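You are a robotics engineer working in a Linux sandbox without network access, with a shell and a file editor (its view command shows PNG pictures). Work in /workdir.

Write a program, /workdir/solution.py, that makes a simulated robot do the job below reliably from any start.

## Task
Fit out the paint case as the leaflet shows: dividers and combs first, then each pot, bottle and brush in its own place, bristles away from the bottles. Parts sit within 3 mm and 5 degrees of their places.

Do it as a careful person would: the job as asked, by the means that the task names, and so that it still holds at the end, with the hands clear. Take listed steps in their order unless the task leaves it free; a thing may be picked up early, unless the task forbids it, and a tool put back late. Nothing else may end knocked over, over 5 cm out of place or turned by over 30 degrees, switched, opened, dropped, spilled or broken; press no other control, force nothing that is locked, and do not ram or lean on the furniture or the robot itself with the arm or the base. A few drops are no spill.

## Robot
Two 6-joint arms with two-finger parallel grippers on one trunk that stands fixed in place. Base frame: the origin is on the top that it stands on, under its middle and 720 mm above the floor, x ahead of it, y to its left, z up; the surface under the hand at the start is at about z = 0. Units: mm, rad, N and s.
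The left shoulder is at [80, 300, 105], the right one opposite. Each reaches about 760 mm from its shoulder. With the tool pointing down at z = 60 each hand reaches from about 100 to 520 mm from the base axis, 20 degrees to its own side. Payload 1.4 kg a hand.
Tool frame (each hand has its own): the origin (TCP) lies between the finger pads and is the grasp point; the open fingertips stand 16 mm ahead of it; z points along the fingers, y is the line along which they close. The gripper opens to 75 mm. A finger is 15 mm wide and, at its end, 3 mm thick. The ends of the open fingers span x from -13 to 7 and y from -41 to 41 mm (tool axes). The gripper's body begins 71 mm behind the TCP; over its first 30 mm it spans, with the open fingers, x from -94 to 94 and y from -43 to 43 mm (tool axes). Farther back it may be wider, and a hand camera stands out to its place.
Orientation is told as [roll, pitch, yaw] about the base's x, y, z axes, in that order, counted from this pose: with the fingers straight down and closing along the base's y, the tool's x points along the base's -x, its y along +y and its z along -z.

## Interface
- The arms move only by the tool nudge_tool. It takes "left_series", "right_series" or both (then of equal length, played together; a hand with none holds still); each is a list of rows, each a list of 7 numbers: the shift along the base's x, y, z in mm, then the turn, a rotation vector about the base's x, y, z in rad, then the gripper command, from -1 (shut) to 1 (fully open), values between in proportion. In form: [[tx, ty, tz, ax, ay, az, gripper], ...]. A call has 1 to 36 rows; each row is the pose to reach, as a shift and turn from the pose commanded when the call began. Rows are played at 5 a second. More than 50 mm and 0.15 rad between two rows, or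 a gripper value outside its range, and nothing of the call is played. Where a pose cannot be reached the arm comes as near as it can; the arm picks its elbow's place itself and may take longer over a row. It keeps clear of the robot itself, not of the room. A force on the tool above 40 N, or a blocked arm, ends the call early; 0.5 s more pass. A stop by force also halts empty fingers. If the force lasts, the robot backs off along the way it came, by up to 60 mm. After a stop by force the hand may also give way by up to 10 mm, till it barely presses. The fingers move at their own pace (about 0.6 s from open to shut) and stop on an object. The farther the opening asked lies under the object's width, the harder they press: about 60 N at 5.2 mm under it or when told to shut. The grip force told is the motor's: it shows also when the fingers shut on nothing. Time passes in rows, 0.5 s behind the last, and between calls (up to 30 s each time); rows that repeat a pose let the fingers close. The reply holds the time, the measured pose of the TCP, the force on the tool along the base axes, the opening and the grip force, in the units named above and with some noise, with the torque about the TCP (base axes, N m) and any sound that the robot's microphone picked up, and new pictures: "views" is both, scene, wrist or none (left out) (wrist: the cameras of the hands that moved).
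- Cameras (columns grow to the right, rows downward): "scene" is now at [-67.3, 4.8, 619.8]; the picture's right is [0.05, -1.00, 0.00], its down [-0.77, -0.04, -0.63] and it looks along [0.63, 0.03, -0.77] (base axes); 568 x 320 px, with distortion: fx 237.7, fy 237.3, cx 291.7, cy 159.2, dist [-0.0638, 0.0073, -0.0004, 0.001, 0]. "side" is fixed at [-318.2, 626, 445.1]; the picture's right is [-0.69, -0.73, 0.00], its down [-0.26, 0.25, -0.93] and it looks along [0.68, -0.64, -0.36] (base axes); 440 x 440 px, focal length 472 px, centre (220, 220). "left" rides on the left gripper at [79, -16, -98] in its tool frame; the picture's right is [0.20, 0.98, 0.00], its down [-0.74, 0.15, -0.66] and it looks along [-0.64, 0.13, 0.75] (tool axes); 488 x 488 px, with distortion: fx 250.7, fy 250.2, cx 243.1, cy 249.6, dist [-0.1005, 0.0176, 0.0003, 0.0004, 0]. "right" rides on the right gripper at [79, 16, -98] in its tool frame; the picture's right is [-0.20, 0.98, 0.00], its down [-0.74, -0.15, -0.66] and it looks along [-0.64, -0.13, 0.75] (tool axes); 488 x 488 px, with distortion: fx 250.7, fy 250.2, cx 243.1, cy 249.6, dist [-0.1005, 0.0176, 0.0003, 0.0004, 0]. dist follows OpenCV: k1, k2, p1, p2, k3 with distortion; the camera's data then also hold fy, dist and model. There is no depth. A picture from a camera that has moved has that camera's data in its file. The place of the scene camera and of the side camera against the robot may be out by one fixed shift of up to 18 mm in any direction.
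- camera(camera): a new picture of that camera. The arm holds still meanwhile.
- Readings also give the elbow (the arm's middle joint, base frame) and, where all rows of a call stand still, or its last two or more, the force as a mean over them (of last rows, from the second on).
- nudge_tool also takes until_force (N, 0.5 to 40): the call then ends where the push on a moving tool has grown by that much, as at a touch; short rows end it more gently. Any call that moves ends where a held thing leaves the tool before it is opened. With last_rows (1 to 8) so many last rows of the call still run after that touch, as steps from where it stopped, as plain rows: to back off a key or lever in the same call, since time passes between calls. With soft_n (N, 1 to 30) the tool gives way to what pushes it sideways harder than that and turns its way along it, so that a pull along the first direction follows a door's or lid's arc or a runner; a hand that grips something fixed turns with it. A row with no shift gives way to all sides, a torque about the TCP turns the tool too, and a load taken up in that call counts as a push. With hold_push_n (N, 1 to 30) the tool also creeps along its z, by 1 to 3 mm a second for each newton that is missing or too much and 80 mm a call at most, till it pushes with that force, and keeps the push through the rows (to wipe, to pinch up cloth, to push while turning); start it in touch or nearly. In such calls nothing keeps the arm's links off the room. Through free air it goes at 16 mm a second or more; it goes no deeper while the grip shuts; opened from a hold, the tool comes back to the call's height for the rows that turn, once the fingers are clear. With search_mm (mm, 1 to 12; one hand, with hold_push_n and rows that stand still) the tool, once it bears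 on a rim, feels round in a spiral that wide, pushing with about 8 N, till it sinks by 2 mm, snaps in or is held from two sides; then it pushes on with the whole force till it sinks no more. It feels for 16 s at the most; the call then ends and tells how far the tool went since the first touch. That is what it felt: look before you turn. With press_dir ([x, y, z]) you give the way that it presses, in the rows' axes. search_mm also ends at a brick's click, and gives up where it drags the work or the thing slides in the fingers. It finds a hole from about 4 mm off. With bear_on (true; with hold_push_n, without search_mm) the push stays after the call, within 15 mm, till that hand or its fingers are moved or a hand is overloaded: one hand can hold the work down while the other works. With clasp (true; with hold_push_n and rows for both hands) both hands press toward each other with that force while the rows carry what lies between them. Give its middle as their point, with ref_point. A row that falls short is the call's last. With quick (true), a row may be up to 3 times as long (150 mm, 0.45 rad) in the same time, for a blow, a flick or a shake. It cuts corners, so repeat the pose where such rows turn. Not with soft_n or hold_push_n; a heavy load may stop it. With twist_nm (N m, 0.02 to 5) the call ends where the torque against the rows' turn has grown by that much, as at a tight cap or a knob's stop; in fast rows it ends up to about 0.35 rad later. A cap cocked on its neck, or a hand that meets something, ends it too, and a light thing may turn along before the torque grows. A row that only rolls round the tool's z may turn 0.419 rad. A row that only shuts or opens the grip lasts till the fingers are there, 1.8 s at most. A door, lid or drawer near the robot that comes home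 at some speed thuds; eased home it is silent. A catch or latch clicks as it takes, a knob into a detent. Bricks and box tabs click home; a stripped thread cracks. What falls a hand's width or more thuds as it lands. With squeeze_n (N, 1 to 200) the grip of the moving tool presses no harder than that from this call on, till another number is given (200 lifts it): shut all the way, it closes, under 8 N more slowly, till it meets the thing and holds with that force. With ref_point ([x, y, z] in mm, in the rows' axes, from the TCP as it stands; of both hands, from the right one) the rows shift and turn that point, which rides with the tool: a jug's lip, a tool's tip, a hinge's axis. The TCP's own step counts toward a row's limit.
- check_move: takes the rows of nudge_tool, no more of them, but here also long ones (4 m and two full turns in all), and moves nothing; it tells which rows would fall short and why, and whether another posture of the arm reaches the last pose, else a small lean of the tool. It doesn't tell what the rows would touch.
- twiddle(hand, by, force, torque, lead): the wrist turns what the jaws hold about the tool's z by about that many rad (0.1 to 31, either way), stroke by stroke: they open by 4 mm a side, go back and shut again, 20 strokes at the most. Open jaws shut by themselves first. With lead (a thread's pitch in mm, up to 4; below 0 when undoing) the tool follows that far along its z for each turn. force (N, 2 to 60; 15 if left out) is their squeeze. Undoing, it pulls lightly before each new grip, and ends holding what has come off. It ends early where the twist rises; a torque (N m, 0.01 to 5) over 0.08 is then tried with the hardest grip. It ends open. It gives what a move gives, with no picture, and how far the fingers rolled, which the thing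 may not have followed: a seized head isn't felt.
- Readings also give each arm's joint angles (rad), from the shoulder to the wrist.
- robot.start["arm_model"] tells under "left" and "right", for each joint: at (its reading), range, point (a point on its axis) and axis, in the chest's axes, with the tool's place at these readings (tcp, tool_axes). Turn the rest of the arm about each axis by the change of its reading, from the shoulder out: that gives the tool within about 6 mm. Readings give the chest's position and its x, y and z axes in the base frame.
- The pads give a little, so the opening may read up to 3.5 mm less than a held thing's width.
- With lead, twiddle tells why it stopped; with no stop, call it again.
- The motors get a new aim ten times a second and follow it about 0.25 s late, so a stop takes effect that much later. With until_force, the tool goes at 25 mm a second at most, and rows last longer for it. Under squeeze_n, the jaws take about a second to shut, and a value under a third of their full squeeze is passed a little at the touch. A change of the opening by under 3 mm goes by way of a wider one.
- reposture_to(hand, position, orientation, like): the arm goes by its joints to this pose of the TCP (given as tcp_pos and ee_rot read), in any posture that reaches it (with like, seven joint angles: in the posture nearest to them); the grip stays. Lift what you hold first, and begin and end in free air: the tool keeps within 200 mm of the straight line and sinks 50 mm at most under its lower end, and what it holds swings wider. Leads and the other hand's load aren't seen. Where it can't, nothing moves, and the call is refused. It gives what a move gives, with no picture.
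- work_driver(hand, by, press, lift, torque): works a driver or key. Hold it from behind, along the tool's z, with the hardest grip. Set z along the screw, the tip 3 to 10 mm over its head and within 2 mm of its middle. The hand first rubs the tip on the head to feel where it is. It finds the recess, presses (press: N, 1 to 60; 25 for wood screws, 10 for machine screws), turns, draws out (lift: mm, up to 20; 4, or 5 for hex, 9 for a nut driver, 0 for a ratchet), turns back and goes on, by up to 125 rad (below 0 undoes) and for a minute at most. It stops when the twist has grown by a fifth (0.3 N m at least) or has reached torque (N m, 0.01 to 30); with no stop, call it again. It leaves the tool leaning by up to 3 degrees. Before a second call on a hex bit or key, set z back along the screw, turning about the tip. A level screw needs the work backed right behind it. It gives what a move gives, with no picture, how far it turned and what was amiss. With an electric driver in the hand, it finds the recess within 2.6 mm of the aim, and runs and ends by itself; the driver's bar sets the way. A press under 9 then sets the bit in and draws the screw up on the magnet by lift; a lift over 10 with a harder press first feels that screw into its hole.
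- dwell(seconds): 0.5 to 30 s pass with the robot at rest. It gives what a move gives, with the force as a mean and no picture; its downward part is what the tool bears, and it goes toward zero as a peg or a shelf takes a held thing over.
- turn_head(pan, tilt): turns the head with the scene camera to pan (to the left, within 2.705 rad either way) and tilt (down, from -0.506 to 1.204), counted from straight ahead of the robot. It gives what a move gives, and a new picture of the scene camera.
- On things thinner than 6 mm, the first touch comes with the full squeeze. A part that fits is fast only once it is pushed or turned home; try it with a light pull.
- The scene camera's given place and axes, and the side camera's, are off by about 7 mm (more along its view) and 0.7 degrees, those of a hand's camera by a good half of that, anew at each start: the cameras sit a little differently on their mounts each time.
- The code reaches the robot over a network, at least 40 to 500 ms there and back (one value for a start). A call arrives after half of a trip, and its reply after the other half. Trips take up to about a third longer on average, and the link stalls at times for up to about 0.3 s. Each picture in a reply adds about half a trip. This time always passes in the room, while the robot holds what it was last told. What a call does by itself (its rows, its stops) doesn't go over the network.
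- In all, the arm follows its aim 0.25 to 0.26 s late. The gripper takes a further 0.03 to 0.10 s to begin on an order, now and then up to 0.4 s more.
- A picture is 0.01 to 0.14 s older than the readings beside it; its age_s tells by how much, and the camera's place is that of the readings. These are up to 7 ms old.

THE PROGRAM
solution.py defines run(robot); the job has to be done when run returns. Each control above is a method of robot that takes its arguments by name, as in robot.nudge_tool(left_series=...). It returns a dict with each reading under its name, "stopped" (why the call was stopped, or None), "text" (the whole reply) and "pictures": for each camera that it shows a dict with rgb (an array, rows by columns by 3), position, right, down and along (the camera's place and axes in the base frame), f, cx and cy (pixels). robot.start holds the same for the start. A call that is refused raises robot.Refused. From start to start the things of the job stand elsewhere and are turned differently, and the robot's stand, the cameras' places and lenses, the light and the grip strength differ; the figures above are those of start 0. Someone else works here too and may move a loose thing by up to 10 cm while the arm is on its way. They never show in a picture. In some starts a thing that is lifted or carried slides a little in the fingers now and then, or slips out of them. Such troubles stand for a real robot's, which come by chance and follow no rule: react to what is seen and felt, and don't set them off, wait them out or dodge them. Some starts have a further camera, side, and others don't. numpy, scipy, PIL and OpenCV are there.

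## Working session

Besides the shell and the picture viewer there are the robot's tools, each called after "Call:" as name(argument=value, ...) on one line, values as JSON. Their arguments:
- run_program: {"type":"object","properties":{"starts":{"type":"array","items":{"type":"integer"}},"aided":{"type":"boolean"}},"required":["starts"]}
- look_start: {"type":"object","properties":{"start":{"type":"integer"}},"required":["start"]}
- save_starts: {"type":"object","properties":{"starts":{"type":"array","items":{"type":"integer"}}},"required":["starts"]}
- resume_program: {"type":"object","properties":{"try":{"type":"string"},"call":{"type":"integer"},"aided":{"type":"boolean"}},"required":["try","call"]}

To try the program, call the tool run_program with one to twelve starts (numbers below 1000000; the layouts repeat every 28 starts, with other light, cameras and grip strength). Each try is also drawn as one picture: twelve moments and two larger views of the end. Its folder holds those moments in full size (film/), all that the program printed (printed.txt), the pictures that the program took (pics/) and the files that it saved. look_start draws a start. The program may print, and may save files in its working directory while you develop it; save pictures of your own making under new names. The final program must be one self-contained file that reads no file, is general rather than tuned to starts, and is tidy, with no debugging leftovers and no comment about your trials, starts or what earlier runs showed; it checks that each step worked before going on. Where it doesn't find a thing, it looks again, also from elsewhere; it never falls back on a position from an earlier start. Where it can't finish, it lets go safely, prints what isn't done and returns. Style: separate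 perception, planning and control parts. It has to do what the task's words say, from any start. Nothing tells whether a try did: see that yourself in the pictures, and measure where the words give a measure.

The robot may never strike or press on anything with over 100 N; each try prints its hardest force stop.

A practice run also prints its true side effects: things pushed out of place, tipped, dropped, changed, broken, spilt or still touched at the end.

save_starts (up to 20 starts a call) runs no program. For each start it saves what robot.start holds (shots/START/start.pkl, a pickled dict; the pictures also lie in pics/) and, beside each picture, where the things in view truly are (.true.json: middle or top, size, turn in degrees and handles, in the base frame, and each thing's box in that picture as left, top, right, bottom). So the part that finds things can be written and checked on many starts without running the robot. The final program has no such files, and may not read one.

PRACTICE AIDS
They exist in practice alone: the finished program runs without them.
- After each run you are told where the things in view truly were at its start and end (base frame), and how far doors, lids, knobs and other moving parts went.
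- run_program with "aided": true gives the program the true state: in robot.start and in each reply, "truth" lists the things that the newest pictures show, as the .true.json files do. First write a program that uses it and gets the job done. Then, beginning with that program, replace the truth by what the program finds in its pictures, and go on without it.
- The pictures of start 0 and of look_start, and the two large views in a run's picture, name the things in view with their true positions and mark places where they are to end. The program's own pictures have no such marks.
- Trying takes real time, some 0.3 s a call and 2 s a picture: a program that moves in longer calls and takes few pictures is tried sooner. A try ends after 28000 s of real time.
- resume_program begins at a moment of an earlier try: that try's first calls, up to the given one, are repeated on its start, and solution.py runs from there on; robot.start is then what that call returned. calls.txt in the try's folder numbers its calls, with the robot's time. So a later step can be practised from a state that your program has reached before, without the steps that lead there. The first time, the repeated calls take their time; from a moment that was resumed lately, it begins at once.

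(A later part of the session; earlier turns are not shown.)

```bash
cd /workdir && cat src/40* src/45* src/50*
```

```text
# =============================================================================
# Perception: pictures
# =============================================================================

# Hue (degrees), saturation and brightness ranges, with the table as grey of brightness 1.
COLOURS = {
    "red wood": ((9, 28), (0.15, 0.8), (0.35, 3.0)),
    "pale wood": ((25, 50), (0.18, 0.62), (0.45, 3.0)),
    "wood": ((16, 45), (0.2, 0.7), (0.5, 3.0)),
    "dark wood": ((-8, 34), (0.11, 0.75), (0.12, 0.9)),
    "red": ((-16, 10), (0.28, 1.1), (0.25, 3.0)),
    "orange": ((17, 35), (0.4, 1.1), (0.5, 3.0)),
    "yellow": ((40, 66), (0.32, 1.1), (0.4, 3.0)),
    "green": ((85, 165), (0.18, 1.1), (0.2, 3.0)),
    "blue": ((205, 245), (0.26, 1.1), (0.25, 3.0)),
    "purple": ((258, 305), (0.2, 1.1), (0.25, 3.0)),
    "oil": ((32, 52), (0.33, 1.1), (0.45, 3.0)),
    "brown": ((-8, 34), (0.11, 1.1), (0.08, 0.9)),
    "black": (None, (-0.1, 0.3), (0.01, 0.66)),
    "white": (None, (-0.1, 0.24), (1.22, 9.0)),
    "grey": (None, (-0.1, 0.11), (0.62, 1.3)),
}
TABLE = grid(np.arange(0, 620, 12), np.arange(-700, 850, 12), [0])
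LEVELS = 4
DIRECTIONS = 12


class View:
    """A picture, its camera, and the shapes (shape, pose) that stand in front of what is looked for."""

    def __init__(self, picture, pose, blinds=()):
        self.rgb, self.pose, self.blinds = picture["rgb"], pose, list(blinds)
        self.focal = np.array([picture["f"], picture.get("fy", picture["f"])])
        self.centre = np.array([picture["cx"], picture["cy"]])
        self.distortion = np.array(picture.get("dist", np.zeros(5)), float)
        self.size = np.array(self.rgb.shape[1::-1])
        self.tone = cv2.GaussianBlur(self.rgb.astype(np.float32) + 8, (0, 0), 0.6)
        self.free = np.ones((1, *self.rgb.shape[:2]), np.uint8)
        self.fresh = np.ones((DIRECTIONS, *self.rgb.shape[:2]), np.uint8)  # where edges aren't accounted for
        self.maps = {}

    def cover(self, shape, pose):
        """Rules out the pixels of a shape that is accounted for."""
        for corners in shape.corner_sets:
            pixels = self.project(apply(pose, (corners[:, None] + corners[::3]).reshape(-1, 3) / 2))
            pixels = np.vstack([pixels, self.project(apply(pose, corners))])
            if np.abs(pixels).max() < 1e4:
                outline = cv2.convexHull(np.rint(pixels).astype(np.int32))
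                cv2.fillConvexPoly(self.free[0], outline, 0)
                cv2.polylines(self.free[0], [outline], True, 0, 2)

    def behind(self, solids):
        """The same view with more shapes that may stand in front."""
        view = copy.copy(self)
        view.blinds = self.blinds + solids
        return view

    def covered(self, solids):
        """The same view with some shapes ruled out."""
        view = copy.copy(self)
        view.free = self.free.copy()
        for shape, pose in solids:
            view.cover(shape, pose)
        return view

    def without_edges(self, points, directions):
        """The same view with some edges accounted for."""
        view = copy.copy(self)
        view.fresh, view.maps = self.fresh.copy(), {}
        ends = np.stack([self.project(points + 2 * side * directions) for side in (-1, 1)], 1)
        for (a, b), layer in zip(np.rint(ends).astype(int), layer_of(ends[:, 1] - ends[:, 0])):
            for near in (-1, 0, 1):
                cv2.line(view.fresh[(layer + near) % DIRECTIONS], a, b, 0, 4)
        return view

    @property
    def eye(self):
        return self.pose[:3, 3]

    def project(self, points):
        """Pixels of points; those outside the lens's field land far off the picture."""
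        local = (points - self.eye) @ self.pose[:3, :3]
        depth = np.maximum(local[..., 2], 1e-3)
        x, y = local[..., 0] / depth, local[..., 1] / depth
        square = np.minimum(x * x + y * y, 3.5)
        k1, k2, p1, p2 = self.distortion[:4]
        gain = 1 + k1 * square + k2 * square * square
        near = square < 3.5
        bent = np.stack([x * gain + near * (2 * p1 * x * y + p2 * (square + 2 * x * x)),
                         y * gain + near * (2 * p2 * x * y + p1 * (square + 2 * y * y))], -1)
        return np.clip(bent * self.focal + self.centre, -1e4, 1e4)

    def contains(self, pixels, border=3):
        return ((pixels > border) & (pixels < self.size - 1 - border)).all(-1)

    def sees(self, points):
        pixels = self.project(points)
        seen = self.contains(pixels) & (look_up(self.free, pixels) > 0)
        for shape, pose in self.blinds:
            back = inverse(pose)
            seen[seen] = ~shape.hides(apply(back, self.eye), apply(back, points[seen]), 2.0)
        return seen

    def is_fresh(self, pixels, normals):
        return look_up(self.fresh, pixels, layer_of(normals[:, ::-1] * (1, -1)))

    def normals(self, points, directions):
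        """Pixels of edge points, the edges' normals there, and their length in pixels per mm."""
        pixels = self.project(points)
        along = (self.project(points + 0.05 * directions) - pixels) / 0.05
        return pixels, unit(along)[..., ::-1] * (1, -1), norm(along)

    def hsv(self):
        """Hue, saturation and brightness, balanced on the table's grey as it is lit around each pixel."""
        if "hsv" not in self.maps:
            smooth = cv2.GaussianBlur(self.rgb.astype(np.float32) + 1, (0, 0), 0.5)
            pixels = self.project(TABLE[self.sees(TABLE)])
            grey = look_up(smooth[None], pixels)
            plain = grey.min(1) > 0.8 * grey.max(1)
            pixels, grey = pixels[plain], grey[plain]
            if len(grey) < 40:
                light = np.float32(125)
            else:
                cast = np.median(grey / grey.mean(1)[:, None], 0)
                light = (lighting(pixels, grey.mean(1), self.size)[..., None] * cast).astype(np.float32)
            self.maps["hsv"] = cv2.split(cv2.cvtColor(smooth / light, cv2.COLOR_RGB2HSV))
        return self.maps["hsv"]

    def colour(self, name, level=0):
        """How well each pixel has the colour, from 0 to 1; each level halves the sharpness."""
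        if (name, level) not in self.maps:
            if level:
                match = cv2.GaussianBlur(self.colour(name, level - 1)[0], (0, 0), 0.9 * 2 ** (level - 1))
            else:
                (hue, saturation, value), (hues, saturations, values) = self.hsv(), COLOURS[name]
                match = within(saturation, saturations, 0.1) * within(np.log(value), np.log(values), 0.25)
                if hues:
                    match *= within((hue + 40) % 360 - 40, hues, 6)
            self.maps[name, level] = match.astype(np.float32)[None]
        return self.maps[name, level]

    def edges(self, level=0):
        """For each direction, how clearly each pixel shows an edge across it, from 0 to 1."""
        if level not in self.maps:
            if level:
                wider = np.ones((2 ** (level - 1) + 1 | 1,) * 2)
                maps = [cv2.blur(cv2.dilate(layer, wider), (2 ** level + 1,) * 2) for layer in self.edges(level - 1)]
            else:
                gx, gy = (cv2.Sobel(np.sqrt(self.tone), -1, *order) * 2 for order in ((1, 0), (0, 1)))
                xx, xy, yy = (gx * gx).mean(2), (gx * gy).mean(2), (gy * gy).mean(2)
                maps = []
                for c, s in circle(2 * DIRECTIONS)[:DIRECTIONS, :2].astype(np.float32):
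                    across = np.maximum(xx * c * c + 2 * xy * c * s + yy * s * s, 0)
                    clear = np.maximum(np.sqrt(across) - 1.5 * np.sqrt(np.maximum(xx + yy - across, 0)) - 0.5, 0)
                    maps.append(cv2.GaussianBlur(clear / (clear + 4), (0, 0), 0.8))
                maps = maps * self.fresh
            self.maps[level] = np.array(maps)
        return self.maps[level]

    def busy(self):
        """How thickly clear edges that aren't accounted for lie around each pixel."""
        clear = within(self.edges().max(0), (0.5, 9), 0.25) * cv2.erode(self.free[0], np.ones((7, 7)))
        return cv2.GaussianBlur(clear, (0, 0), 4)[None]


def layer_of(along):
    """Which of the directions an edge has that runs along so in the picture."""
    return np.rint(np.arctan2(-along[..., 0], along[..., 1]) / np.pi * DIRECTIONS).astype(int) % DIRECTIONS


def lighting(pixels, brightness, size):
    """A smooth brightness over the whole picture that fits most of the samples."""
    def terms(at):
        x, y = (2 * at / size - 1).T
        return np.c_[np.ones(len(x)), x, y, x * x, x * y, y * y]

    known, level = terms(pixels), np.log(brightness / np.median(brightness))
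    fitted, stiffness = np.zeros(6), np.diag([0, 1, 1, 2, 2, 2])
    for _ in range(8):
        trust = 1 / (1 + ((level - known @ fitted) / 0.15) ** 2) ** 2
        fitted = np.linalg.solve((known.T * trust) @ known + stiffness, (known.T * trust) @ level)
    coarse = terms(grid(*[np.linspace(0, side, 24) for side in size])) @ fitted
    coarse = np.clip(coarse, *np.percentile(known @ fitted, (1, 99))).reshape(24, 24).T
    return cv2.resize(np.exp(coarse), tuple(size)) * np.median(brightness)


def within(values, span, softness):
    return np.clip(0.5 + np.minimum(values - span[0], span[1] - values) / softness, 0, 1)


def look_up(maps, pixels, layers=0):
    cells = np.clip(np.rint(pixels).astype(int), 0, np.array(maps.shape[2:0:-1]) - 1)
    return maps[layers, cells[..., 1], cells[..., 0]]


def sample(image, pixels):
    """The image at pixels given as rows x columns x 2."""
    return cv2.remap(image, pixels.astype(np.float32), None, cv2.INTER_LINEAR, borderMode=cv2.BORDER_REPLICATE)


def find_edges(image, pixels, normals, reach, rising=False):
    """Offset along each normal of the likeliest edge, and its strength (0 where there is none).

    With rising, only edges that get brighter along the normal count.
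    """
    step = 0.5 if reach <= 4 else 1.0
    offsets = np.arange(-reach - 2 * step, reach + 2.1 * step, step)
    line = pixels[:, None] + offsets[:, None] * normals[:, None]
    along = normals[:, None, ::-1] * (1, -1)
    profile = np.mean([sample(image, line + shift * along) for shift in (-1.5, 0, 1.5)], 0)
    slope = (profile[:, 2:] - profile[:, :-2]) * 4 / step / np.sqrt(profile.mean(1, keepdims=True))
    strength = np.sqrt((slope ** 2).mean(2))
    before, middle, after = strength[:, :-2], strength[:, 1:-1], strength[:, 2:]
    peak = (middle >= before) & (middle > after) & (middle > 1.5)
    if rising:
        peak &= slope[:, 1:-1].sum(2) > 0
    merit = peak * middle / (middle + 5) * np.exp(-0.5 * (offsets[2:-2] / (0.7 * reach)) ** 2)
    best = np.arange(len(pixels)), merit.argmax(1)
    a, b, c, found = before[best], middle[best], after[best], peak[best]
    return offsets[2:-2][best[1]] + found * step * 0.5 * (a - c) / np.minimum(a - 2 * b + c, -1e-6), b * found


# =============================================================================
# Perception: fitting shapes to pictures
# =============================================================================

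Sighting = collections.namedtuple("Sighting", "pose edges colour score shown")
NOTHING = Sighting(None, 0.0, 0.0, 0.0, 0.0)

# How well the poses of things are known: deviations along and about their own axes.
BEHIND_CASE = (20, 30, 3, 0.003, 0.02, 0.06)
IN_HAND = (6, 0.3, 7, 0.005, 0.12, 0.006)
AS_GRIPPED = (2.5, 0.3, 2.5, 0.005, 0.015, 0.006)
IN_OTHER_HAND = (5, 5, 4, 0.03, 0.03, 0.03)
IN_SLOT = (3, 1, 1, 0.08, 0.01, 0.02)
IN_PLACE = (2, 2, 3, 0.03, 0.03, 0.02)
NEAR_PLACE = (6, 6, 10, 0.12, 0.08, 0.08)
SEATED = (2.5, 2.5, 0.25, 0.002, 0.002, 0.006)
SETTLED = (5, 5, 3, 0.01, 0.01, 0.03)
AGREED = (2, 2, 2, 0.02, 0.02, 0.02)


def resting_doubt(thing, attitude, shift=10.0, turn=0.08):
    """The deviations of a thing that rests on the table in an attitude."""
    up = np.abs(attitude[2, :3]) > 0.5
    return np.r_[np.where(up, 3, shift), np.where(up, turn, 0.01) * (1, 1, 0.1 if thing.round else 1)]


def fallen_doubt(thing):
    """The deviations of a part that is lodged any way up."""
    sway = min(0.12, 5 / thing.shape.radius)
    return np.array([4, 4, 4, *((sway, sway, 0.001) if thing.round else (0.12 if thing.flat else 0.001, sway, sway))])


def thinned(count, most):
    return RANDOM.permutation(count)[:most]


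def visible_edges(view, shape, pose):
    """The shape's edge points and directions, in its own frame, that the view should show."""
    points, directions = shape.edges(apply(inverse(pose), view.eye))
    placed = apply(pose, points)
    length = view.normals(placed, directions @ pose[:3, :3].T)[2]
    keep = view.sees(placed) & (length * norm(placed - view.eye) > 0.2 * view.focal[0])
    return points[keep], directions[keep]


class Pattern:
    """What a view should show of a shape near a pose: edges, coloured points, and points just outside."""

    def __init__(self, view, shape, pose, most=120):
        self.view, self.pose, self.pivot = view, pose, shape.middle
        eye = apply(inverse(pose), view.eye)
        points, directions = visible_edges(view, shape, pose)
        beside = unit(np.cross(directions, points - eye)) * max(4, 2.5 * norm(shape.middle - eye) / view.focal[0])
        outside = np.vstack([points + beside, points - beside])
        outside = outside[~shape.hides(eye, 3 * outside - 2 * eye, 1.5) & view.sees(apply(pose, outside))]
        self.outside = outside[thinned(len(outside), most // 2)]
        kept = thinned(len(points), most)
        self.points, self.directions = points[kept], directions[kept]
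        facing = {name: own[~shape.hides(eye, own)] for name, own in shape.paint.items()}
        seen = {name: own[view.sees(apply(pose, own))] for name, own in facing.items()}
        total = sum(map(len, seen.values()))
        self.shown = total / max(1, sum(map(len, facing.values())))
        self.paint = {name: (len(own) / total, own[thinned(len(own), most // 2)])
                      for name, own in seen.items() if len(own)}
        self.enough = len(points) >= 12 and len(outside) > 0

    def mistaken(self, twins):
        """Whether the colour of a twin shows more than the shape's own."""
        for name in set(self.paint) & set(twins):
            pixels = self.view.project(apply(self.pose, self.paint[name][1]))
            shares = {twin: look_up(self.view.colour(twin), pixels).mean() for twin in twins}
            return max(shares.values()) > shares[name] + 0.15
        return False

    def score(self, motions, level):
        """Agreement of edges, of colours, and of the table around, for each motion of the shape in its own frame."""
        view = self.view
        turns = (self.pose[:3, :3] @ Rotation.from_rotvec(motions[:, 3:]).as_matrix()).transpose(0, 2, 1)
        origins = apply(self.pose, motions[:, None, :3] + self.pivot)

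        def pixels(points):
            return view.project((points - self.pivot) @ turns + origins)

        def share(maps, at, layers=0):
            return (look_up(maps, at, layers) * view.contains(at, 0)).mean(1)
< truncated lines 309-371 >
...   points, directions = visible_edges(view, shape, pose @ twist(motion, shape.middle))
        if len(points) < 12:
            return NOTHING
        for reach in reaches:
            now = pose @ twist(motion, shape.middle)
            basis = frame(apply(now, shape.middle), pose[:3, :3])
            rates, offsets, weights = edge_step(view, apply(now, points), directions @ now[:3, :3].T, reach, basis)
            motion = motion + robust_step(rates, offsets, weights, motion, doubt, reach)
    now = pose @ twist(motion, shape.middle)
    pattern = Pattern(view, shape, now, 400)
    if not pattern.enough or tint and pattern.mistaken(shape.twins):
        return NOTHING
    clear, colour, alone = np.ravel(pattern.score(np.zeros((1, 6)), 0))
    fresh = view.is_fresh(*view.normals(apply(now, points), directions @ now[:3, :3].T)[:2])
    edges = np.mean(fresh * (weights > 0) * (np.abs(offsets) < 1)) / max(fresh.mean(), 0.75)
    score = clear + 0.5 * edges + tint * (colour + alone - 0.7 * (1 - pattern.shown))
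    return Sighting(now, edges, colour, score - 0.008 * ((motion / doubt) ** 2).sum(), pattern.shown)


def locate(view, shape, pose, doubt, tint=1.0):
    """The best sighting of a shape near a pose.

    doubt holds the six deviations in the shape's own frame; tint is how much colours count beside edges.
    """
    doubt = np.asarray(doubt, float)
    motions = [np.zeros(6), *search(view, shape, pose, doubt, tint)]
    return best_of([fit(view, shape, pose, doubt, tint, motion) for motion in motions])


def support(view, shape, pose):
    """By how much length in the picture the edges of a shape that show outweigh those that should and don't."""
    points, directions = visible_edges(view, shape, pose)
    pixels, normals, length = view.normals(apply(pose, points), directions @ pose[:3, :3].T)
    offsets, strength = find_edges(view.tone, pixels, normals, 2)
    return np.where((strength > 2) & (np.abs(offsets) < 0.8), 1, -1) @ (length * view.is_fresh(pixels, normals))


def best_of(sightings):
    return max([NOTHING, *sightings], key=lambda sighting: sighting.score)


def main_colour(shape):
    return max(shape.paint, key=lambda name: len(shape.paint[name]))


def hunches(view, shape, height, turns, area, count=16):
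    """Poses on the table, within an area ((x0, x1), (y0, y1)), where the shape's colour has its footprint."""
    cell = 4.0
    colour = main_colour(shape)
    painted = shape.paint[colour]
    middle, tall = (painted.min(0) + painted.max(0)) / 2, np.ptp(painted[:, 2])
    xs, ys = (np.arange(*span, cell) for span in area)
    points = grid(xs, ys, [height + middle[2]])
    pixels, seen = view.project(points).reshape(len(xs), len(ys), 2), view.sees(points).reshape(len(xs), len(ys))
    match = seen * sample(view.colour(colour)[0], pixels)
    grey = np.where(seen, sample(view.colour("grey")[0], pixels), np.float32(0.5))
    smear = 10 + 0.4 * tall
    reach = int((norm(np.ptp(painted[:, :2], axis=0)) / 2 + smear + 14) / cell)
    around = grid(*[np.arange(-reach, reach + 1) * cell] * 2)
    footprint = cKDTree((painted - middle)[:, :2])
    yaws = np.arange(0, np.pi, np.clip(12 / shape.radius, 0.08, 0.3)) if turns <= 2 else np.zeros(1)
    scores = []
    for yaw in yaws:
        beyond = footprint.query(around @ rot(yaw * Z)[:2, :2])[0].reshape(2 * reach + 1, -1)
        inner, outer = (mask / mask.sum() for mask in (beyond < 7, (beyond > smear) & (beyond < smear + 14)))
        filled = cv2.filter2D(match, -1, inner - 0.5 * outer, borderType=cv2.BORDER_CONSTANT)
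        scores.append(filled * np.maximum(0.1 + cv2.filter2D(grey, -1, outer - 0.4 * inner), 0.02))
    scores, found = np.array(scores), []
    least = max(0.02, 0.2 * scores.max())
    while len(found) < count and scores.max() > least:
        k, i, j = np.unravel_index(scores.argmax(), scores.shape)
        found.append((xs[i], ys[j], yaws[k]))
        near = np.hypot(xs[:, None] - xs[i], ys - ys[j]) < max(25, 0.4 * shape.radius)
        scores[np.abs(np.sin(yaws - yaws[k])) < 0.45] *= ~near
    return [planar(x, y, yaw + flip, height) @ planar(*-middle[:2])
            for x, y, yaw in found for flip in ((0, np.pi) if turns == 1 else (0,))]


def likeliest(view, shape, poses, doubt, count):
    """Sightings from the few most promising of many rough poses."""
    def promise(pose):
        pattern = Pattern(view, shape, pose, 50)
        if not pattern.enough:
            return 0.0
        return sum(pattern.score(RANDOM.normal(size=(300, 6)) * doubt, 1)).max() + 0.7 * pattern.shown

    return [locate(view, shape, pose, doubt) for pose in sorted(poses, key=promise, reverse=True)[:count]]


def hunt(view, clues, shape, thing, area, attitude=SAME):
    """Sightings of a thing's shape at rest anywhere in an area of the table. Hunches come from the view clues."""
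    laid = Group([(shape, attitude)])
    height, turns = thing.resting(attitude, 0, 0, 0)[2, 3], thing.turns if attitude is SAME else 1
    poses = [pose @ attitude for pose in hunches(clues, laid, height, turns, area)]
    return likeliest(view, shape, poses, resting_doubt(thing, attitude, 7, 0.1), 4)


# =============================================================================
# Perception: a part that lies any way up
# =============================================================================

ASPECTS = np.unique(unit(grid(*[np.arange(-1.5, 2)] * 3)).round(6), axis=0) @ rot((0.1, 0.15, 0.2))
CHANCE = (0.22, 0.28, 0.3, 0.3)  # how clear an edge may look by chance, at each level of sharpness


@functools.cache
def aspects(shape, count=64):
    """The shape's edges from each of the aspects: points about its middle, and directions scaled by their share."""
    rows = []
    for way in ASPECTS:
        points, directions = shape.edges(shape.middle + 220 * way)
        kept = np.resize(thinned(len(points), count), count)
        rows.append((points[kept] - shape.middle, directions[kept] * len(points) / count))
    return np.array(rows, np.float32).transpose(1, 0, 2, 3)


class Swarm:
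    """Many guesses at the pose of a part within an area. They climb towards the edges in several views."""

    CELL = 5.0

    def __init__(self, views, part, area):
        self.views, self.part, self.shape = views, part, part.shape
        axes = [np.arange(*span, self.CELL) for span in (*area, (2, 100))]
        self.cells, self.counts = grid(*axes), [len(axis) for axis in axes]
        self.seen = [np.r_[view.sees(self.cells), False] for view in views]
        clues = [np.where(seen[:-1], look_up(self.clue(view), view.project(self.cells)), 0.12)
                 for view, seen in zip(views, self.seen)]
        self.clues = np.r_[np.prod(clues, 0) ** (1 / len(views)), 0] * np.any(self.seen, 0)

    def clue(self, view):
        """Where the part may show in a view. Wood is told from wood by its edges."""
        if self.part.flat:
            return 0.02 + view.busy()
        return (0.03 + view.colour(main_colour(self.shape), 2)) * (0.4 + view.busy())

    def cell_of(self, points):
        index = np.rint((points - self.cells[0]) / self.CELL).astype(int)
        index[..., 2] = np.maximum(index[..., 2], 0)
        inside = ((index >= 0) & (index < self.counts)).all(-1)
        return np.where(inside, index @ (self.counts[1] * self.counts[2], self.counts[2], 1), -1)

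    def scatter(self, count):
        """Guesses that cover the clues well, and mostly rest on the table or in the case."""
        painted = self.shape.paint[main_colour(self.shape)] - self.shape.middle
        attitudes = Rotation.from_matrix([pose[:3, :3] for pose in (*self.part.attitudes, ROLLED[3])])
        tilts = RANDOM.normal(size=(count, 3)) * RANDOM.choice((0.02, 0.12, 0.4), (count, 1))
        turns = (Rotation.from_rotvec(RANDOM.uniform(-np.pi, np.pi, (count, 1)) * Z) * Rotation.from_rotvec(tilts)
                 * attitudes[RANDOM.integers(len(attitudes), size=count)]).as_matrix()
        chances = self.clues[:-1] ** 3
        middles = RANDOM.choice(self.cells, count, p=chances / chances.sum()) + 3 * RANDOM.normal(size=(count, 3))
        middles -= (turns @ RANDOM.choice(painted, count)[..., None])[..., 0]
        depths = -(turns[:, 2] @ (self.shape.corners - self.shape.middle).T).min(1)
        middles[:, 2] = depths + RANDOM.choice((0, FLOOR, 27, RIM), count, p=(0.45, 0.35, 0.08, 0.12))
        cover = self.clues[self.cell_of(middles[:, None] + RANDOM.choice(painted, 16) @ turns.transpose(0, 2, 1))]
        kept = np.argsort(-np.sqrt(cover).mean(1))[:count // 8]
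        return middles[kept], turns[kept]

    def evidence(self, middles, turns, level):
        """For each guess, by how much length in the pictures its edges show better than by chance."""
        total = np.zeros(len(middles))
        for view, seen in zip(self.views, self.seen):
            aspect = (((view.eye - middles)[:, None] @ turns)[:, 0] @ ASPECTS.T).argmax(1)
            points, directions = aspects(self.shape)[:, aspect] @ turns.transpose(0, 2, 1)
            points += middles[:, None]
            pixels = view.project(points)
            along = (view.project(points + 0.02 * directions) - pixels) / 0.02
            clear = look_up(view.edges(level), pixels, layer_of(along)) - CHANCE[level]
            total += (clear * norm(along) * seen[self.cell_of(points)]).sum(1)
        return total

    def climb(self, middles, turns, stride, tries, level, kept):
        """Lets each guess try some steps and take the best; gives the best of the guesses that result."""
        lever = np.maximum(norm(self.shape.size * (1 - np.eye(3))) / 2, 16)
        best = self.evidence(middles, turns, level)
        for _ in range(tries):
            steps = RANDOM.normal(size=(len(middles), 6)) * stride * RANDOM.uniform(0.2, 1.2, (len(middles), 1))
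            moved, turned = middles + steps[:, :3], turns @ Rotation.from_rotvec(steps[:, 3:] / lever).as_matrix()
            merit = self.evidence(moved, turned, level)
            better = merit > best
            middles[better], turns[better], best[better] = moved[better], turned[better], merit[better]
        order = np.argsort(-best)[:kept]
        return middles[order], turns[order]

    def poses(self, hints):
        """The best guesses, some for each half turn, as those differ little. The hints join them on the way."""
        if not self.clues.any():
            return []
        middles, turns = self.scatter(100000)
        for stage in ((0, 0, 3, 2000), (5, 6, 3, 600), (4, 12, 2, 150), (3, 30, 2, 30)):
            middles, turns = self.climb(middles, turns, *stage)
        middles = np.array([*middles, *(apply(pose, self.shape.middle) for pose in hints)])
        turns = np.array([*turns, *(pose[:3, :3] for pose in hints)])
        for stage in ((3, 25, 2, 24), (2, 40, 1, 10), (1, 40, 1, 4)):
            middles, turns = self.climb(middles, turns, *stage)
        flips = [rot(np.pi * axis) for axis in (0 * X, X, Y, Z)[:2 if self.part.turns > 1 else 4]]
        guesses = [self.climb(*self.climb(middles.copy(), turns @ flip, 2, 40, 1, 4), 1, 40, 1, 3) for flip in flips]
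        return [frame(middle, turn) @ frame(-self.shape.middle) for group in guesses for middle, turn in zip(*group)]

# =============================================================================
# Perception: where a hand and its camera truly are
# =============================================================================

# The outline of a finger as the hand's camera sees it: (x, y outward from the pad, z).
FINGER_OUTLINE = np.array([[(6.4, 2.4, 15.3), (6.1, 3.65, 10), (6.2, 7.4, -11.6), (6.3, 20.2, -42)],
                           [(-3.9, 0, 15.3), (-10.8, 0, 10), (-25.2, 0, -11.6), (-42.6, 0, -42)]])


def finger_edges(opening):
    """Points and directions of both fingers' outlines, running so that the dark finger is on one side."""
    points, directions = [], []
    for side in (-1, 1):
        outer, inner = (FINGER_OUTLINE + opening / 2 * Y) * (1, side, 1)
        line = np.vstack([outer[::-1], inner])[::-side]
        for a, b in zip(line, line[1:]):
            points.append(spread(a, b, 2.0))
            directions.append(np.tile(unit(b - a), (len(points[-1]), 1)))
    return np.vstack(points), np.vstack(directions)


def fit_mount(pictures, opening, hand):
    """The camera's pose in the tool frame, from the fingers in pictures taken at one opening."""
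    nominal = CAMERA_MOUNT[hand]
    view = View(dict(pictures[0], rgb=np.mean([picture["rgb"] for picture in pictures], 0)), nominal)
    points, directions = finger_edges(opening)
    doubt, basis = np.array([4, 4, 5, 0.004, 0.004, 0.004]), frame(nominal[:3, 3])
    results = []
    for shift in grid((-4, 0, 4), (-4, 0, 4), (-6, 0, 6)):
        motion = np.r_[nominal[:3, :3] @ shift, 0, 0, 0]
        for reach in (9, 6, 4, 3, 2, 2):
            moved = twist(motion, basis[:3, 3])
            rates, offsets, weights = edge_step(view, apply(moved, points), directions @ moved[:3, :3].T,
                                                reach, basis, rising=True)
            motion = motion + robust_step(rates, offsets, 3 * weights, motion, doubt, reach)
        results.append((np.mean(weights * np.exp(-(offsets / 0.7) ** 2)), motion))
    return inverse(twist(max(results, key=lambda result: result[0])[1], basis[:3, 3])) @ nominal


class Calibration:
    """Turns an arm's joint readings into true poses. It is learnt from views of the case."""

    def __init__(self, hand):
        self.hand, self.mount = hand, CAMERA_MOUNT[hand]
        self.base, self.offsets, self.flange = np.eye(4), np.zeros(6), np.eye(4)

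    def tool(self, q):
        return self.base @ forward(q + self.offsets, self.hand) @ self.flange

    def joints(self, tool):
        """The readings at which the tool truly has this pose, or None."""
        q = joint_angles(inverse(self.base) @ tool @ inverse(self.flange), self.hand)
        return None if q is None else q - self.offsets

    def learn(self, sightings, case, doubt):
        """Fits sightings (joints, the case in the camera's frame). Gives the case's pose and the misfits."""
        def misfits(values):
            self.offsets, self.flange = values[:6], twist(values[6:12])
            zeroing = difference(forward(HOME + self.offsets, self.hand), forward(HOME, self.hand))[:3]
            self.base = frame(zeroing + values[12:15])
            moved = case @ planar(*values[15:])
            return np.array([difference(self.tool(q), moved @ inverse(self.mount @ seen)) * (1, 1, 1, 200, 200, 200)
                             for q, seen in sightings])

        doubts = np.r_[[0.01] * 3, [0.04] * 3, [1.0] * 3, [0.007] * 3, [3.0] * 3, doubt]
        fitted = least_squares(lambda values: np.r_[misfits(values * doubts).ravel(), values], np.zeros(18),
                               loss="soft_l1", f_scale=2.0, diff_step=1e-3, max_nfev=25).x * doubts
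        return case @ planar(*fitted[15:]), np.abs(misfits(fitted)).max(1)
```

```bash
cd /workdir && cat src/55*; sed -n '/def score/,/def locate/p' src/45* | head -90
```

```text
# =============================================================================
# Perception: what stands where
# =============================================================================

AREA = ((-20, 620), (-650, 900))
WORKPLACE = 490  # how far it reaches to either side of the case
ANY_BRUSH = brush_shape()


def convincing(sighting):
    """Whether a sighting from a hand's camera can be acted on."""
    return sighting.edges > 0.55 and sighting.score > 1.1 or sighting.edges > 0.67 and sighting.score > 0.8


def striking(sighting):
    """Whether it is good enough for a thing that might be anywhere."""
    return sighting.edges > 0.7 and sighting.score > 1.45


def at_rest(thing, pose):
    """How a thing would rest near a pose, and the doubt about that. A part may be lodged any way up."""
    if thing.round and pose[2, 2] < 0.95:
        pose = pose @ planar(0, 0, np.arctan2(-pose[2, 1], -pose[2, 0]))
    for attitude in thing.attitudes:
        resting = thing.resting(attitude, *apply(pose, thing.shape.middle)[:2], heading(pose @ inverse(attitude)))
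        gaps = apply(pose, thing.shape.corners) - apply(resting, thing.shape.corners)
        if not thing.kind or gaps[:, 2].mean() < 9 and norm(gaps - gaps.mean(0)).max() < 6:
            return resting, resting_doubt(thing, attitude)
    return pose, fallen_doubt(thing)


class World:
    """All that is known of the things."""

    def __init__(self):
        self.case, self.leaflet = Thing("case", CASE), Thing("leaflet", LEAFLET_ROOM)
        self.stand, self.rack = Thing("stand", STAND, 2), Thing("divider rack", RACK, 2)
        self.brush_rack = Thing("brush rack", BRUSH_RACK)
        self.parts, self.decoys = leaflet_parts(), []
        self.area, self.bounds = AREA, [(TRUNK, SAME), (WALL, SAME)]
        self.things = [self.case, self.leaflet, self.rack, self.stand, self.brush_rack, *self.parts]
        for kind, holder, seats in (("long", self.stand, [planar(0, 0, 0, 5)]), ("brush", self.brush_rack, BRUSH_SEATS),
                                    ("short", self.rack, [planar(0, y, 0, 5) for y in RACK_SLOTS])):
            for part, seat in zip(self.of_kind(kind), seats):
                part.holder, part.seat, part.sure = holder, seat, True

    def of_kind(self, kind):
        return [part for part in self.parts if part.kind == kind]

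    def contents(self, holder):
        return [part for part in self.parts if part.holder is holder]

    def assembly(self, thing, without=None):
        """The shape of a thing with all that it holds. The order of the brushes on their rack is left open."""
        members = [(ANY_BRUSH if thing is self.brush_rack else part.shape, part.seat)
                   for part in self.contents(thing) if part is not without]
        return Group([(thing.shape, SAME), *members]) if members else thing.shape

    def solids(self, without=()):
        without = list(without)
        return [(thing.shape, thing.pose) for thing in self.things if thing.known and thing not in without]

    def standing(self):
        return [thing for thing in self.things if thing.holder is None]

    def settled(self, thing):
        """The things that are sure, apart from one and what it holds."""
        return [other for other in self.things
                if other.known and thing not in (other, other.holder) and (other.holder or other).sure]

    def touched_by(self, fallen):
        """The other loose parts that a fallen one may have struck."""
        bulk = apply(fallen.pose, fallen.bulk)
        return [part for part in self.parts if part is not fallen and part.known and not part.holder
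                and part.shape.distance(apply(inverse(part.pose), bulk)).min() < 20]

    def possible(self, thing, pose):
        """Whether a thing in this pose would be within the workplace, rest on something, and stick into nothing."""
        def gaps(points):
            solids = [(other.shape, inverse(other.pose)) for other in self.settled(thing)]
            return np.min([points[:, 2] + 4.5, *(shape.distance(apply(back, points)) for shape, back in solids)], 0)

        middle = thing.shape.middle
        core = apply(pose, middle + (thing.bulk - middle) * (0.9, 0.2 if thing.flat else 0.8, 0.8))
        within_area = all(low < at < high for at, (low, high) in zip(apply(pose, middle), self.area))
        resting = not thing.kind or gaps(apply(pose, thing.bulk)).min() < 14
        return within_area and resting and any(np.mean(gaps(core + up * Z) < -1.5) < 0.15 for up in (0, 5))

    def amid(self, view, thing):
        """A view in which all that is sure may hide a thing. If that has tumbled, their edges don't count."""
        result = view.behind([(other.shape, other.pose) for other in self.settled(thing)])
        if not thing.tumbled:
            return result
        for other in self.settled(thing):
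            if not other.holder and norm(other.pose[:3, 3] - view.eye) < 360 + other.shape.radius:
                shape = self.assembly(other, thing)
                seen = locate(view, shape, other.pose, SETTLED)
                if seen.edges > 0.5:
                    points, directions = visible_edges(view, shape, seen.pose)
                    result = result.without_edges(apply(seen.pose, points), directions @ seen.pose[:3, :3].T)
        return result.covered(view.blinds)

    def seek(self, view, thing, area):
        """The best sighting of a thing at rest anywhere in an area of the table."""
        solids = [(other.shape, other.pose) for other in self.settled(thing) if other is not self.case]
        clues = view.covered(solids + [(LEAFLET, self.leaflet.pose)] if self.leaflet.known else solids)
        sightings = [seen for attitude in thing.attitudes[:1 + thing.tumbled]
                     for seen in hunt(view, clues, self.assembly(thing), thing, area, attitude)]
        return best_of([seen for seen in sightings if seen.pose is not None and self.possible(thing, seen.pose)])

    def make_out(self, views, part, area):
        """Finds a part that may lie any way up in an area. At least two of the views have to agree on its pose."""
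        if len(views) < 2:
            return False
        views, found = [self.amid(view, part) for view in views], []
        hints = [seen.pose for seen in (self.seek(view, part, area) for view in views) if seen.pose is not None]
        for pose in Swarm([view.covered([(LEAFLET, self.leaflet.pose)]) for view in views], part, area).poses(hints):
            sightings = [fit(view, part.shape, pose, np.array(AGREED), 1, np.zeros(6)) for view in views]
            supports = [support(view, part.shape, seen.pose) if seen.colour > 0.1 else 0
                        for view, seen in zip(views, sightings)]
            note("  swarm", apply(pose, part.shape.middle), pose[:3, 2], np.round(supports), np.array([s.colour for s in sightings]), self.possible(part, pose))
            if sorted(supports)[-2] > 25 and sum(supports) > 80 and self.possible(part, pose):
                found.append((sum(supports) + 100 * part.round * sum(seen.colour for seen in sightings), pose))
        if found:
            part.put(max(found, key=lambda row: row[0])[1])
        return bool(found)

    def survey(self, view):
        """Looks for the things that aren't known in a picture from the head."""
        for shape, pose in self.decoys:
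            view.cover(shape, pose)
        for thing in self.things:
            if thing.known:
                view.cover(LEAFLET if thing is self.leaflet else thing.shape, thing.pose)
        later = {"bottle": 1, "comb": 2}
        for thing in sorted(self.missing(), key=lambda thing: later.get(thing.kind, 0)):
            if thing is not self.leaflet:
                shape, sighting = self.assembly(thing), self.seek(view, thing, self.area)
            elif self.case.known:
                poses = [self.case.pose @ planar(135, y) for y in (0, -60)]
                shape, sighting = LEAFLET, best_of([locate(view, LEAFLET, pose, BEHIND_CASE) for pose in poses])
            else:
                continue
            if sighting.score > 1.15:
                note("found", thing.name, sighting.pose[:3, 3], sighting.edges, sighting.score)
                self.stand_up(thing, sighting.pose)
                view.cover(shape, sighting.pose)

    def stand_up(self, thing, pose):
        """Notes a thing as resting on the table; of a rack's two turns, the one that faces away from the robot."""
        pose = at_rest(thing, pose)[0]
        thing.put(pose @ planar(0, 0, np.pi) if thing is self.rack and pose[0, 0] < 0 else pose)
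        if thing is self.case:
            self.area = AREA[0], about(pose[1, 3], 2 * WORKPLACE)
            self.bounds = [(TRUNK, SAME), (WALL, SAME), (NEXT_DOOR, planar(*pose[:2, 3]))]

    def forget(self, thing):
        """Notes that a thing isn't where it was thought to be."""
        if thing.known and not thing.holder:
            self.decoys.append((self.assembly(thing), thing.pose))
        thing.holder = thing.seat = None

    def sort_brushes(self, view):
        """Tells by their colours where the brushes lie on their rack, and which way round."""
        rack, brushes = self.brush_rack, self.contents(self.brush_rack)
        flip = twist(np.array([0, 0, 0, 0, 0, np.pi]), BRUSH_RACK.middle)
        jitter = RANDOM.normal(size=(100, 6)) * (3, 1, 1, 0, 0, 0.01)

        def merit(brush, seat):
            pattern = Pattern(view, brush.shape, rack.pose @ seat)
            return sum(pattern.score(jitter, 0)).max() if pattern.enough else 0.0

        options = {(brush, k): max(((merit(brush, way), way) for way in (seat, flip @ BRUSH_SEATS[-1 - k])),
                                   key=lambda option: option[0])
                   for brush in brushes for k, seat in enumerate(BRUSH_SEATS)}
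        order = max(itertools.permutations(range(len(BRUSH_SEATS)), len(brushes)),
                    key=lambda slots: sum(options[pair][0] for pair in zip(brushes, slots)))
        for pair in zip(brushes, order):
            pair[0].seat = options[pair][1]
        note("brushes", order, np.array([[options[b, y][0] for y in range(4)] for b in brushes]).ravel(), [b.seat[0, 0] for b in brushes])

    def free_places(self, part):
        taken = [other.place for other in self.contents(self.case) if other is not part]
        return [place for place in part.places if all(norm((place - other)[:3, 3]) > 1 for other in taken)]

    def missing(self):
        return [thing for thing in self.standing() if not thing.known]

    def correct(self, case):
        """Moves all that stands on the table along with a better pose of the case."""
        change = case @ inverse(self.case.pose)
        change = frame(apply(change, self.case.pose[:3, 3]) - self.case.pose[:3, 3])
        for thing in self.standing():
            if thing.known:
                thing.put(change @ thing.pose)
        self.case.put(case)
    def score(self, motions, level):
        """Agreement of edges, of colours, and of the table around, for each motion of the shape in its own frame."""
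        view = self.view
        turns = (self.pose[:3, :3] @ Rotation.from_rotvec(motions[:, 3:]).as_matrix()).transpose(0, 2, 1)
        origins = apply(self.pose, motions[:, None, :3] + self.pivot)

        def pixels(points):
            return view.project((points - self.pivot) @ turns + origins)

        def share(maps, at, layers=0):
            return (look_up(maps, at, layers) * view.contains(at, 0)).mean(1)

        at = pixels(self.points)
        along = pixels(self.points + 0.1 * self.directions) - at
        around, colour = pixels(self.outside), np.zeros(len(motions))
        for name, (weight, points) in self.paint.items():
            maps = view.colour(name, level)
            colour += weight * (share(maps, pixels(points)) - 0.5 * share(maps, around))
        return share(view.edges(level), at, layer_of(along)), colour, 0.3 * share(view.colour("grey", level), around)


def search(view, shape, pose, doubt, tint, modes=6):
    """The likeliest few motions (own frame) of a shape whose pose is known to within doubt, best first."""
    pattern = Pattern(view, shape, pose)
    if not pattern.enough:
        return []
    pixels_per_mm = view.focal[0] / np.median(norm(apply(pose, pattern.points) - view.eye))
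    lever = np.r_[np.ones(3), np.full(3, 0.6 * shape.radius)]
    blur = (doubt * lever).max() * pixels_per_mm

    def merit(steps, step):
        level = int(np.clip(np.log2(max(step * blur, 1) / 1.5), 0, LEVELS - 1))
        return (1, tint, tint) @ np.array(pattern.score(steps * doubt, level)) - 0.008 * (steps ** 2).sum(1)

    steps = 1.2 * RANDOM.normal(size=(int(np.clip(blur * 80, 200, 1500)), 6))
    steps, best = steps[np.argsort(-merit(steps, 0.3))], []
    while len(steps) and len(best) < modes:
        best.append(steps[0])
        steps = steps[norm((steps - steps[0]) * doubt * lever) * pixels_per_mm > max(0.5 * blur, 3)]
    best, step = np.array(best), 0.45
    while True:
        stride = np.minimum(step * blur / pixels_per_mm / (doubt * lever), 0.6)
        tries = best[:, None] + stride * RANDOM.normal(size=(len(best), 90, 6)) * np.linspace(0, 1.2, 90)[:, None]
        merits = merit(tries.reshape(-1, 6), step).reshape(len(best), -1)
        order = np.argsort(-merits.max(1))[:max(2, len(best) - 1)]
        best, step = tries[np.arange(len(best)), merits.argmax(1)][order], step * 0.6
        if step * blur < 0.6:
            return best[:2] * doubt


def edge_step(view, placed, directions, reach, basis, rising=False):
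    """How edge points move across the picture with a twist in the basis, how far they should, and their weights."""
    pixels, normals, _ = view.normals(placed, directions)
    offsets, strength = find_edges(view.tone, pixels, normals, reach, rising)
    slope = np.stack([((view.project(placed + 0.01 * axis) - pixels) * normals).sum(1) / 0.01
                      for axis in basis[:3, :3].T], 1)
    rates = np.c_[slope, np.cross(apply(inverse(basis), placed), slope)]
    return rates, offsets, strength / (strength + 5) * view.contains(pixels)


def robust_step(rates, offsets, weights, motion, doubt, reach):
    """The change of a motion that fits the edges, with the motion's size held by its doubt."""
    step = np.zeros(len(motion))
    for scale in (0.7, 0.4, 0.3, 0.3):
        trust = weights / (1 + ((offsets - rates @ step) / max(0.6, reach * scale)) ** 2) ** 2
        step = np.linalg.solve((rates.T * trust) @ rates + np.diag(doubt ** -2.0),
                               (rates.T * trust) @ offsets - motion / doubt ** 2)
    return step


def fit(view, shape, pose, doubt, tint, motion):
    """Draws the shape's edges onto the picture's, beginning with a motion from the pose."""
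    for reaches in ((4, 3, 3), (2.5, 2, 2, 1.5)):
        points, directions = visible_edges(view, shape, pose @ twist(motion, shape.middle))
        if len(points) < 12:
            return NOTHING
        for reach in reaches:
            now = pose @ twist(motion, shape.middle)
            basis = frame(apply(now, shape.middle), pose[:3, :3])
            rates, offsets, weights = edge_step(view, apply(now, points), directions @ now[:3, :3].T, reach, basis)
            motion = motion + robust_step(rates, offsets, weights, motion, doubt, reach)
    now = pose @ twist(motion, shape.middle)
    pattern = Pattern(view, shape, now, 400)
    if not pattern.enough or tint and pattern.mistaken(shape.twins):
        return NOTHING
    clear, colour, alone = np.ravel(pattern.score(np.zeros((1, 6)), 0))
    fresh = view.is_fresh(*view.normals(apply(now, points), directions @ now[:3, :3].T)[:2])
    edges = np.mean(fresh * (weights > 0) * (np.abs(offsets) < 1)) / max(fresh.mean(), 0.75)
    score = clear + 0.5 * edges + tint * (colour + alone - 0.7 * (1 - pattern.shown))
    return Sighting(now, edges, colour, score - 0.008 * ((motion / doubt) ** 2).sum(), pattern.shown)
```

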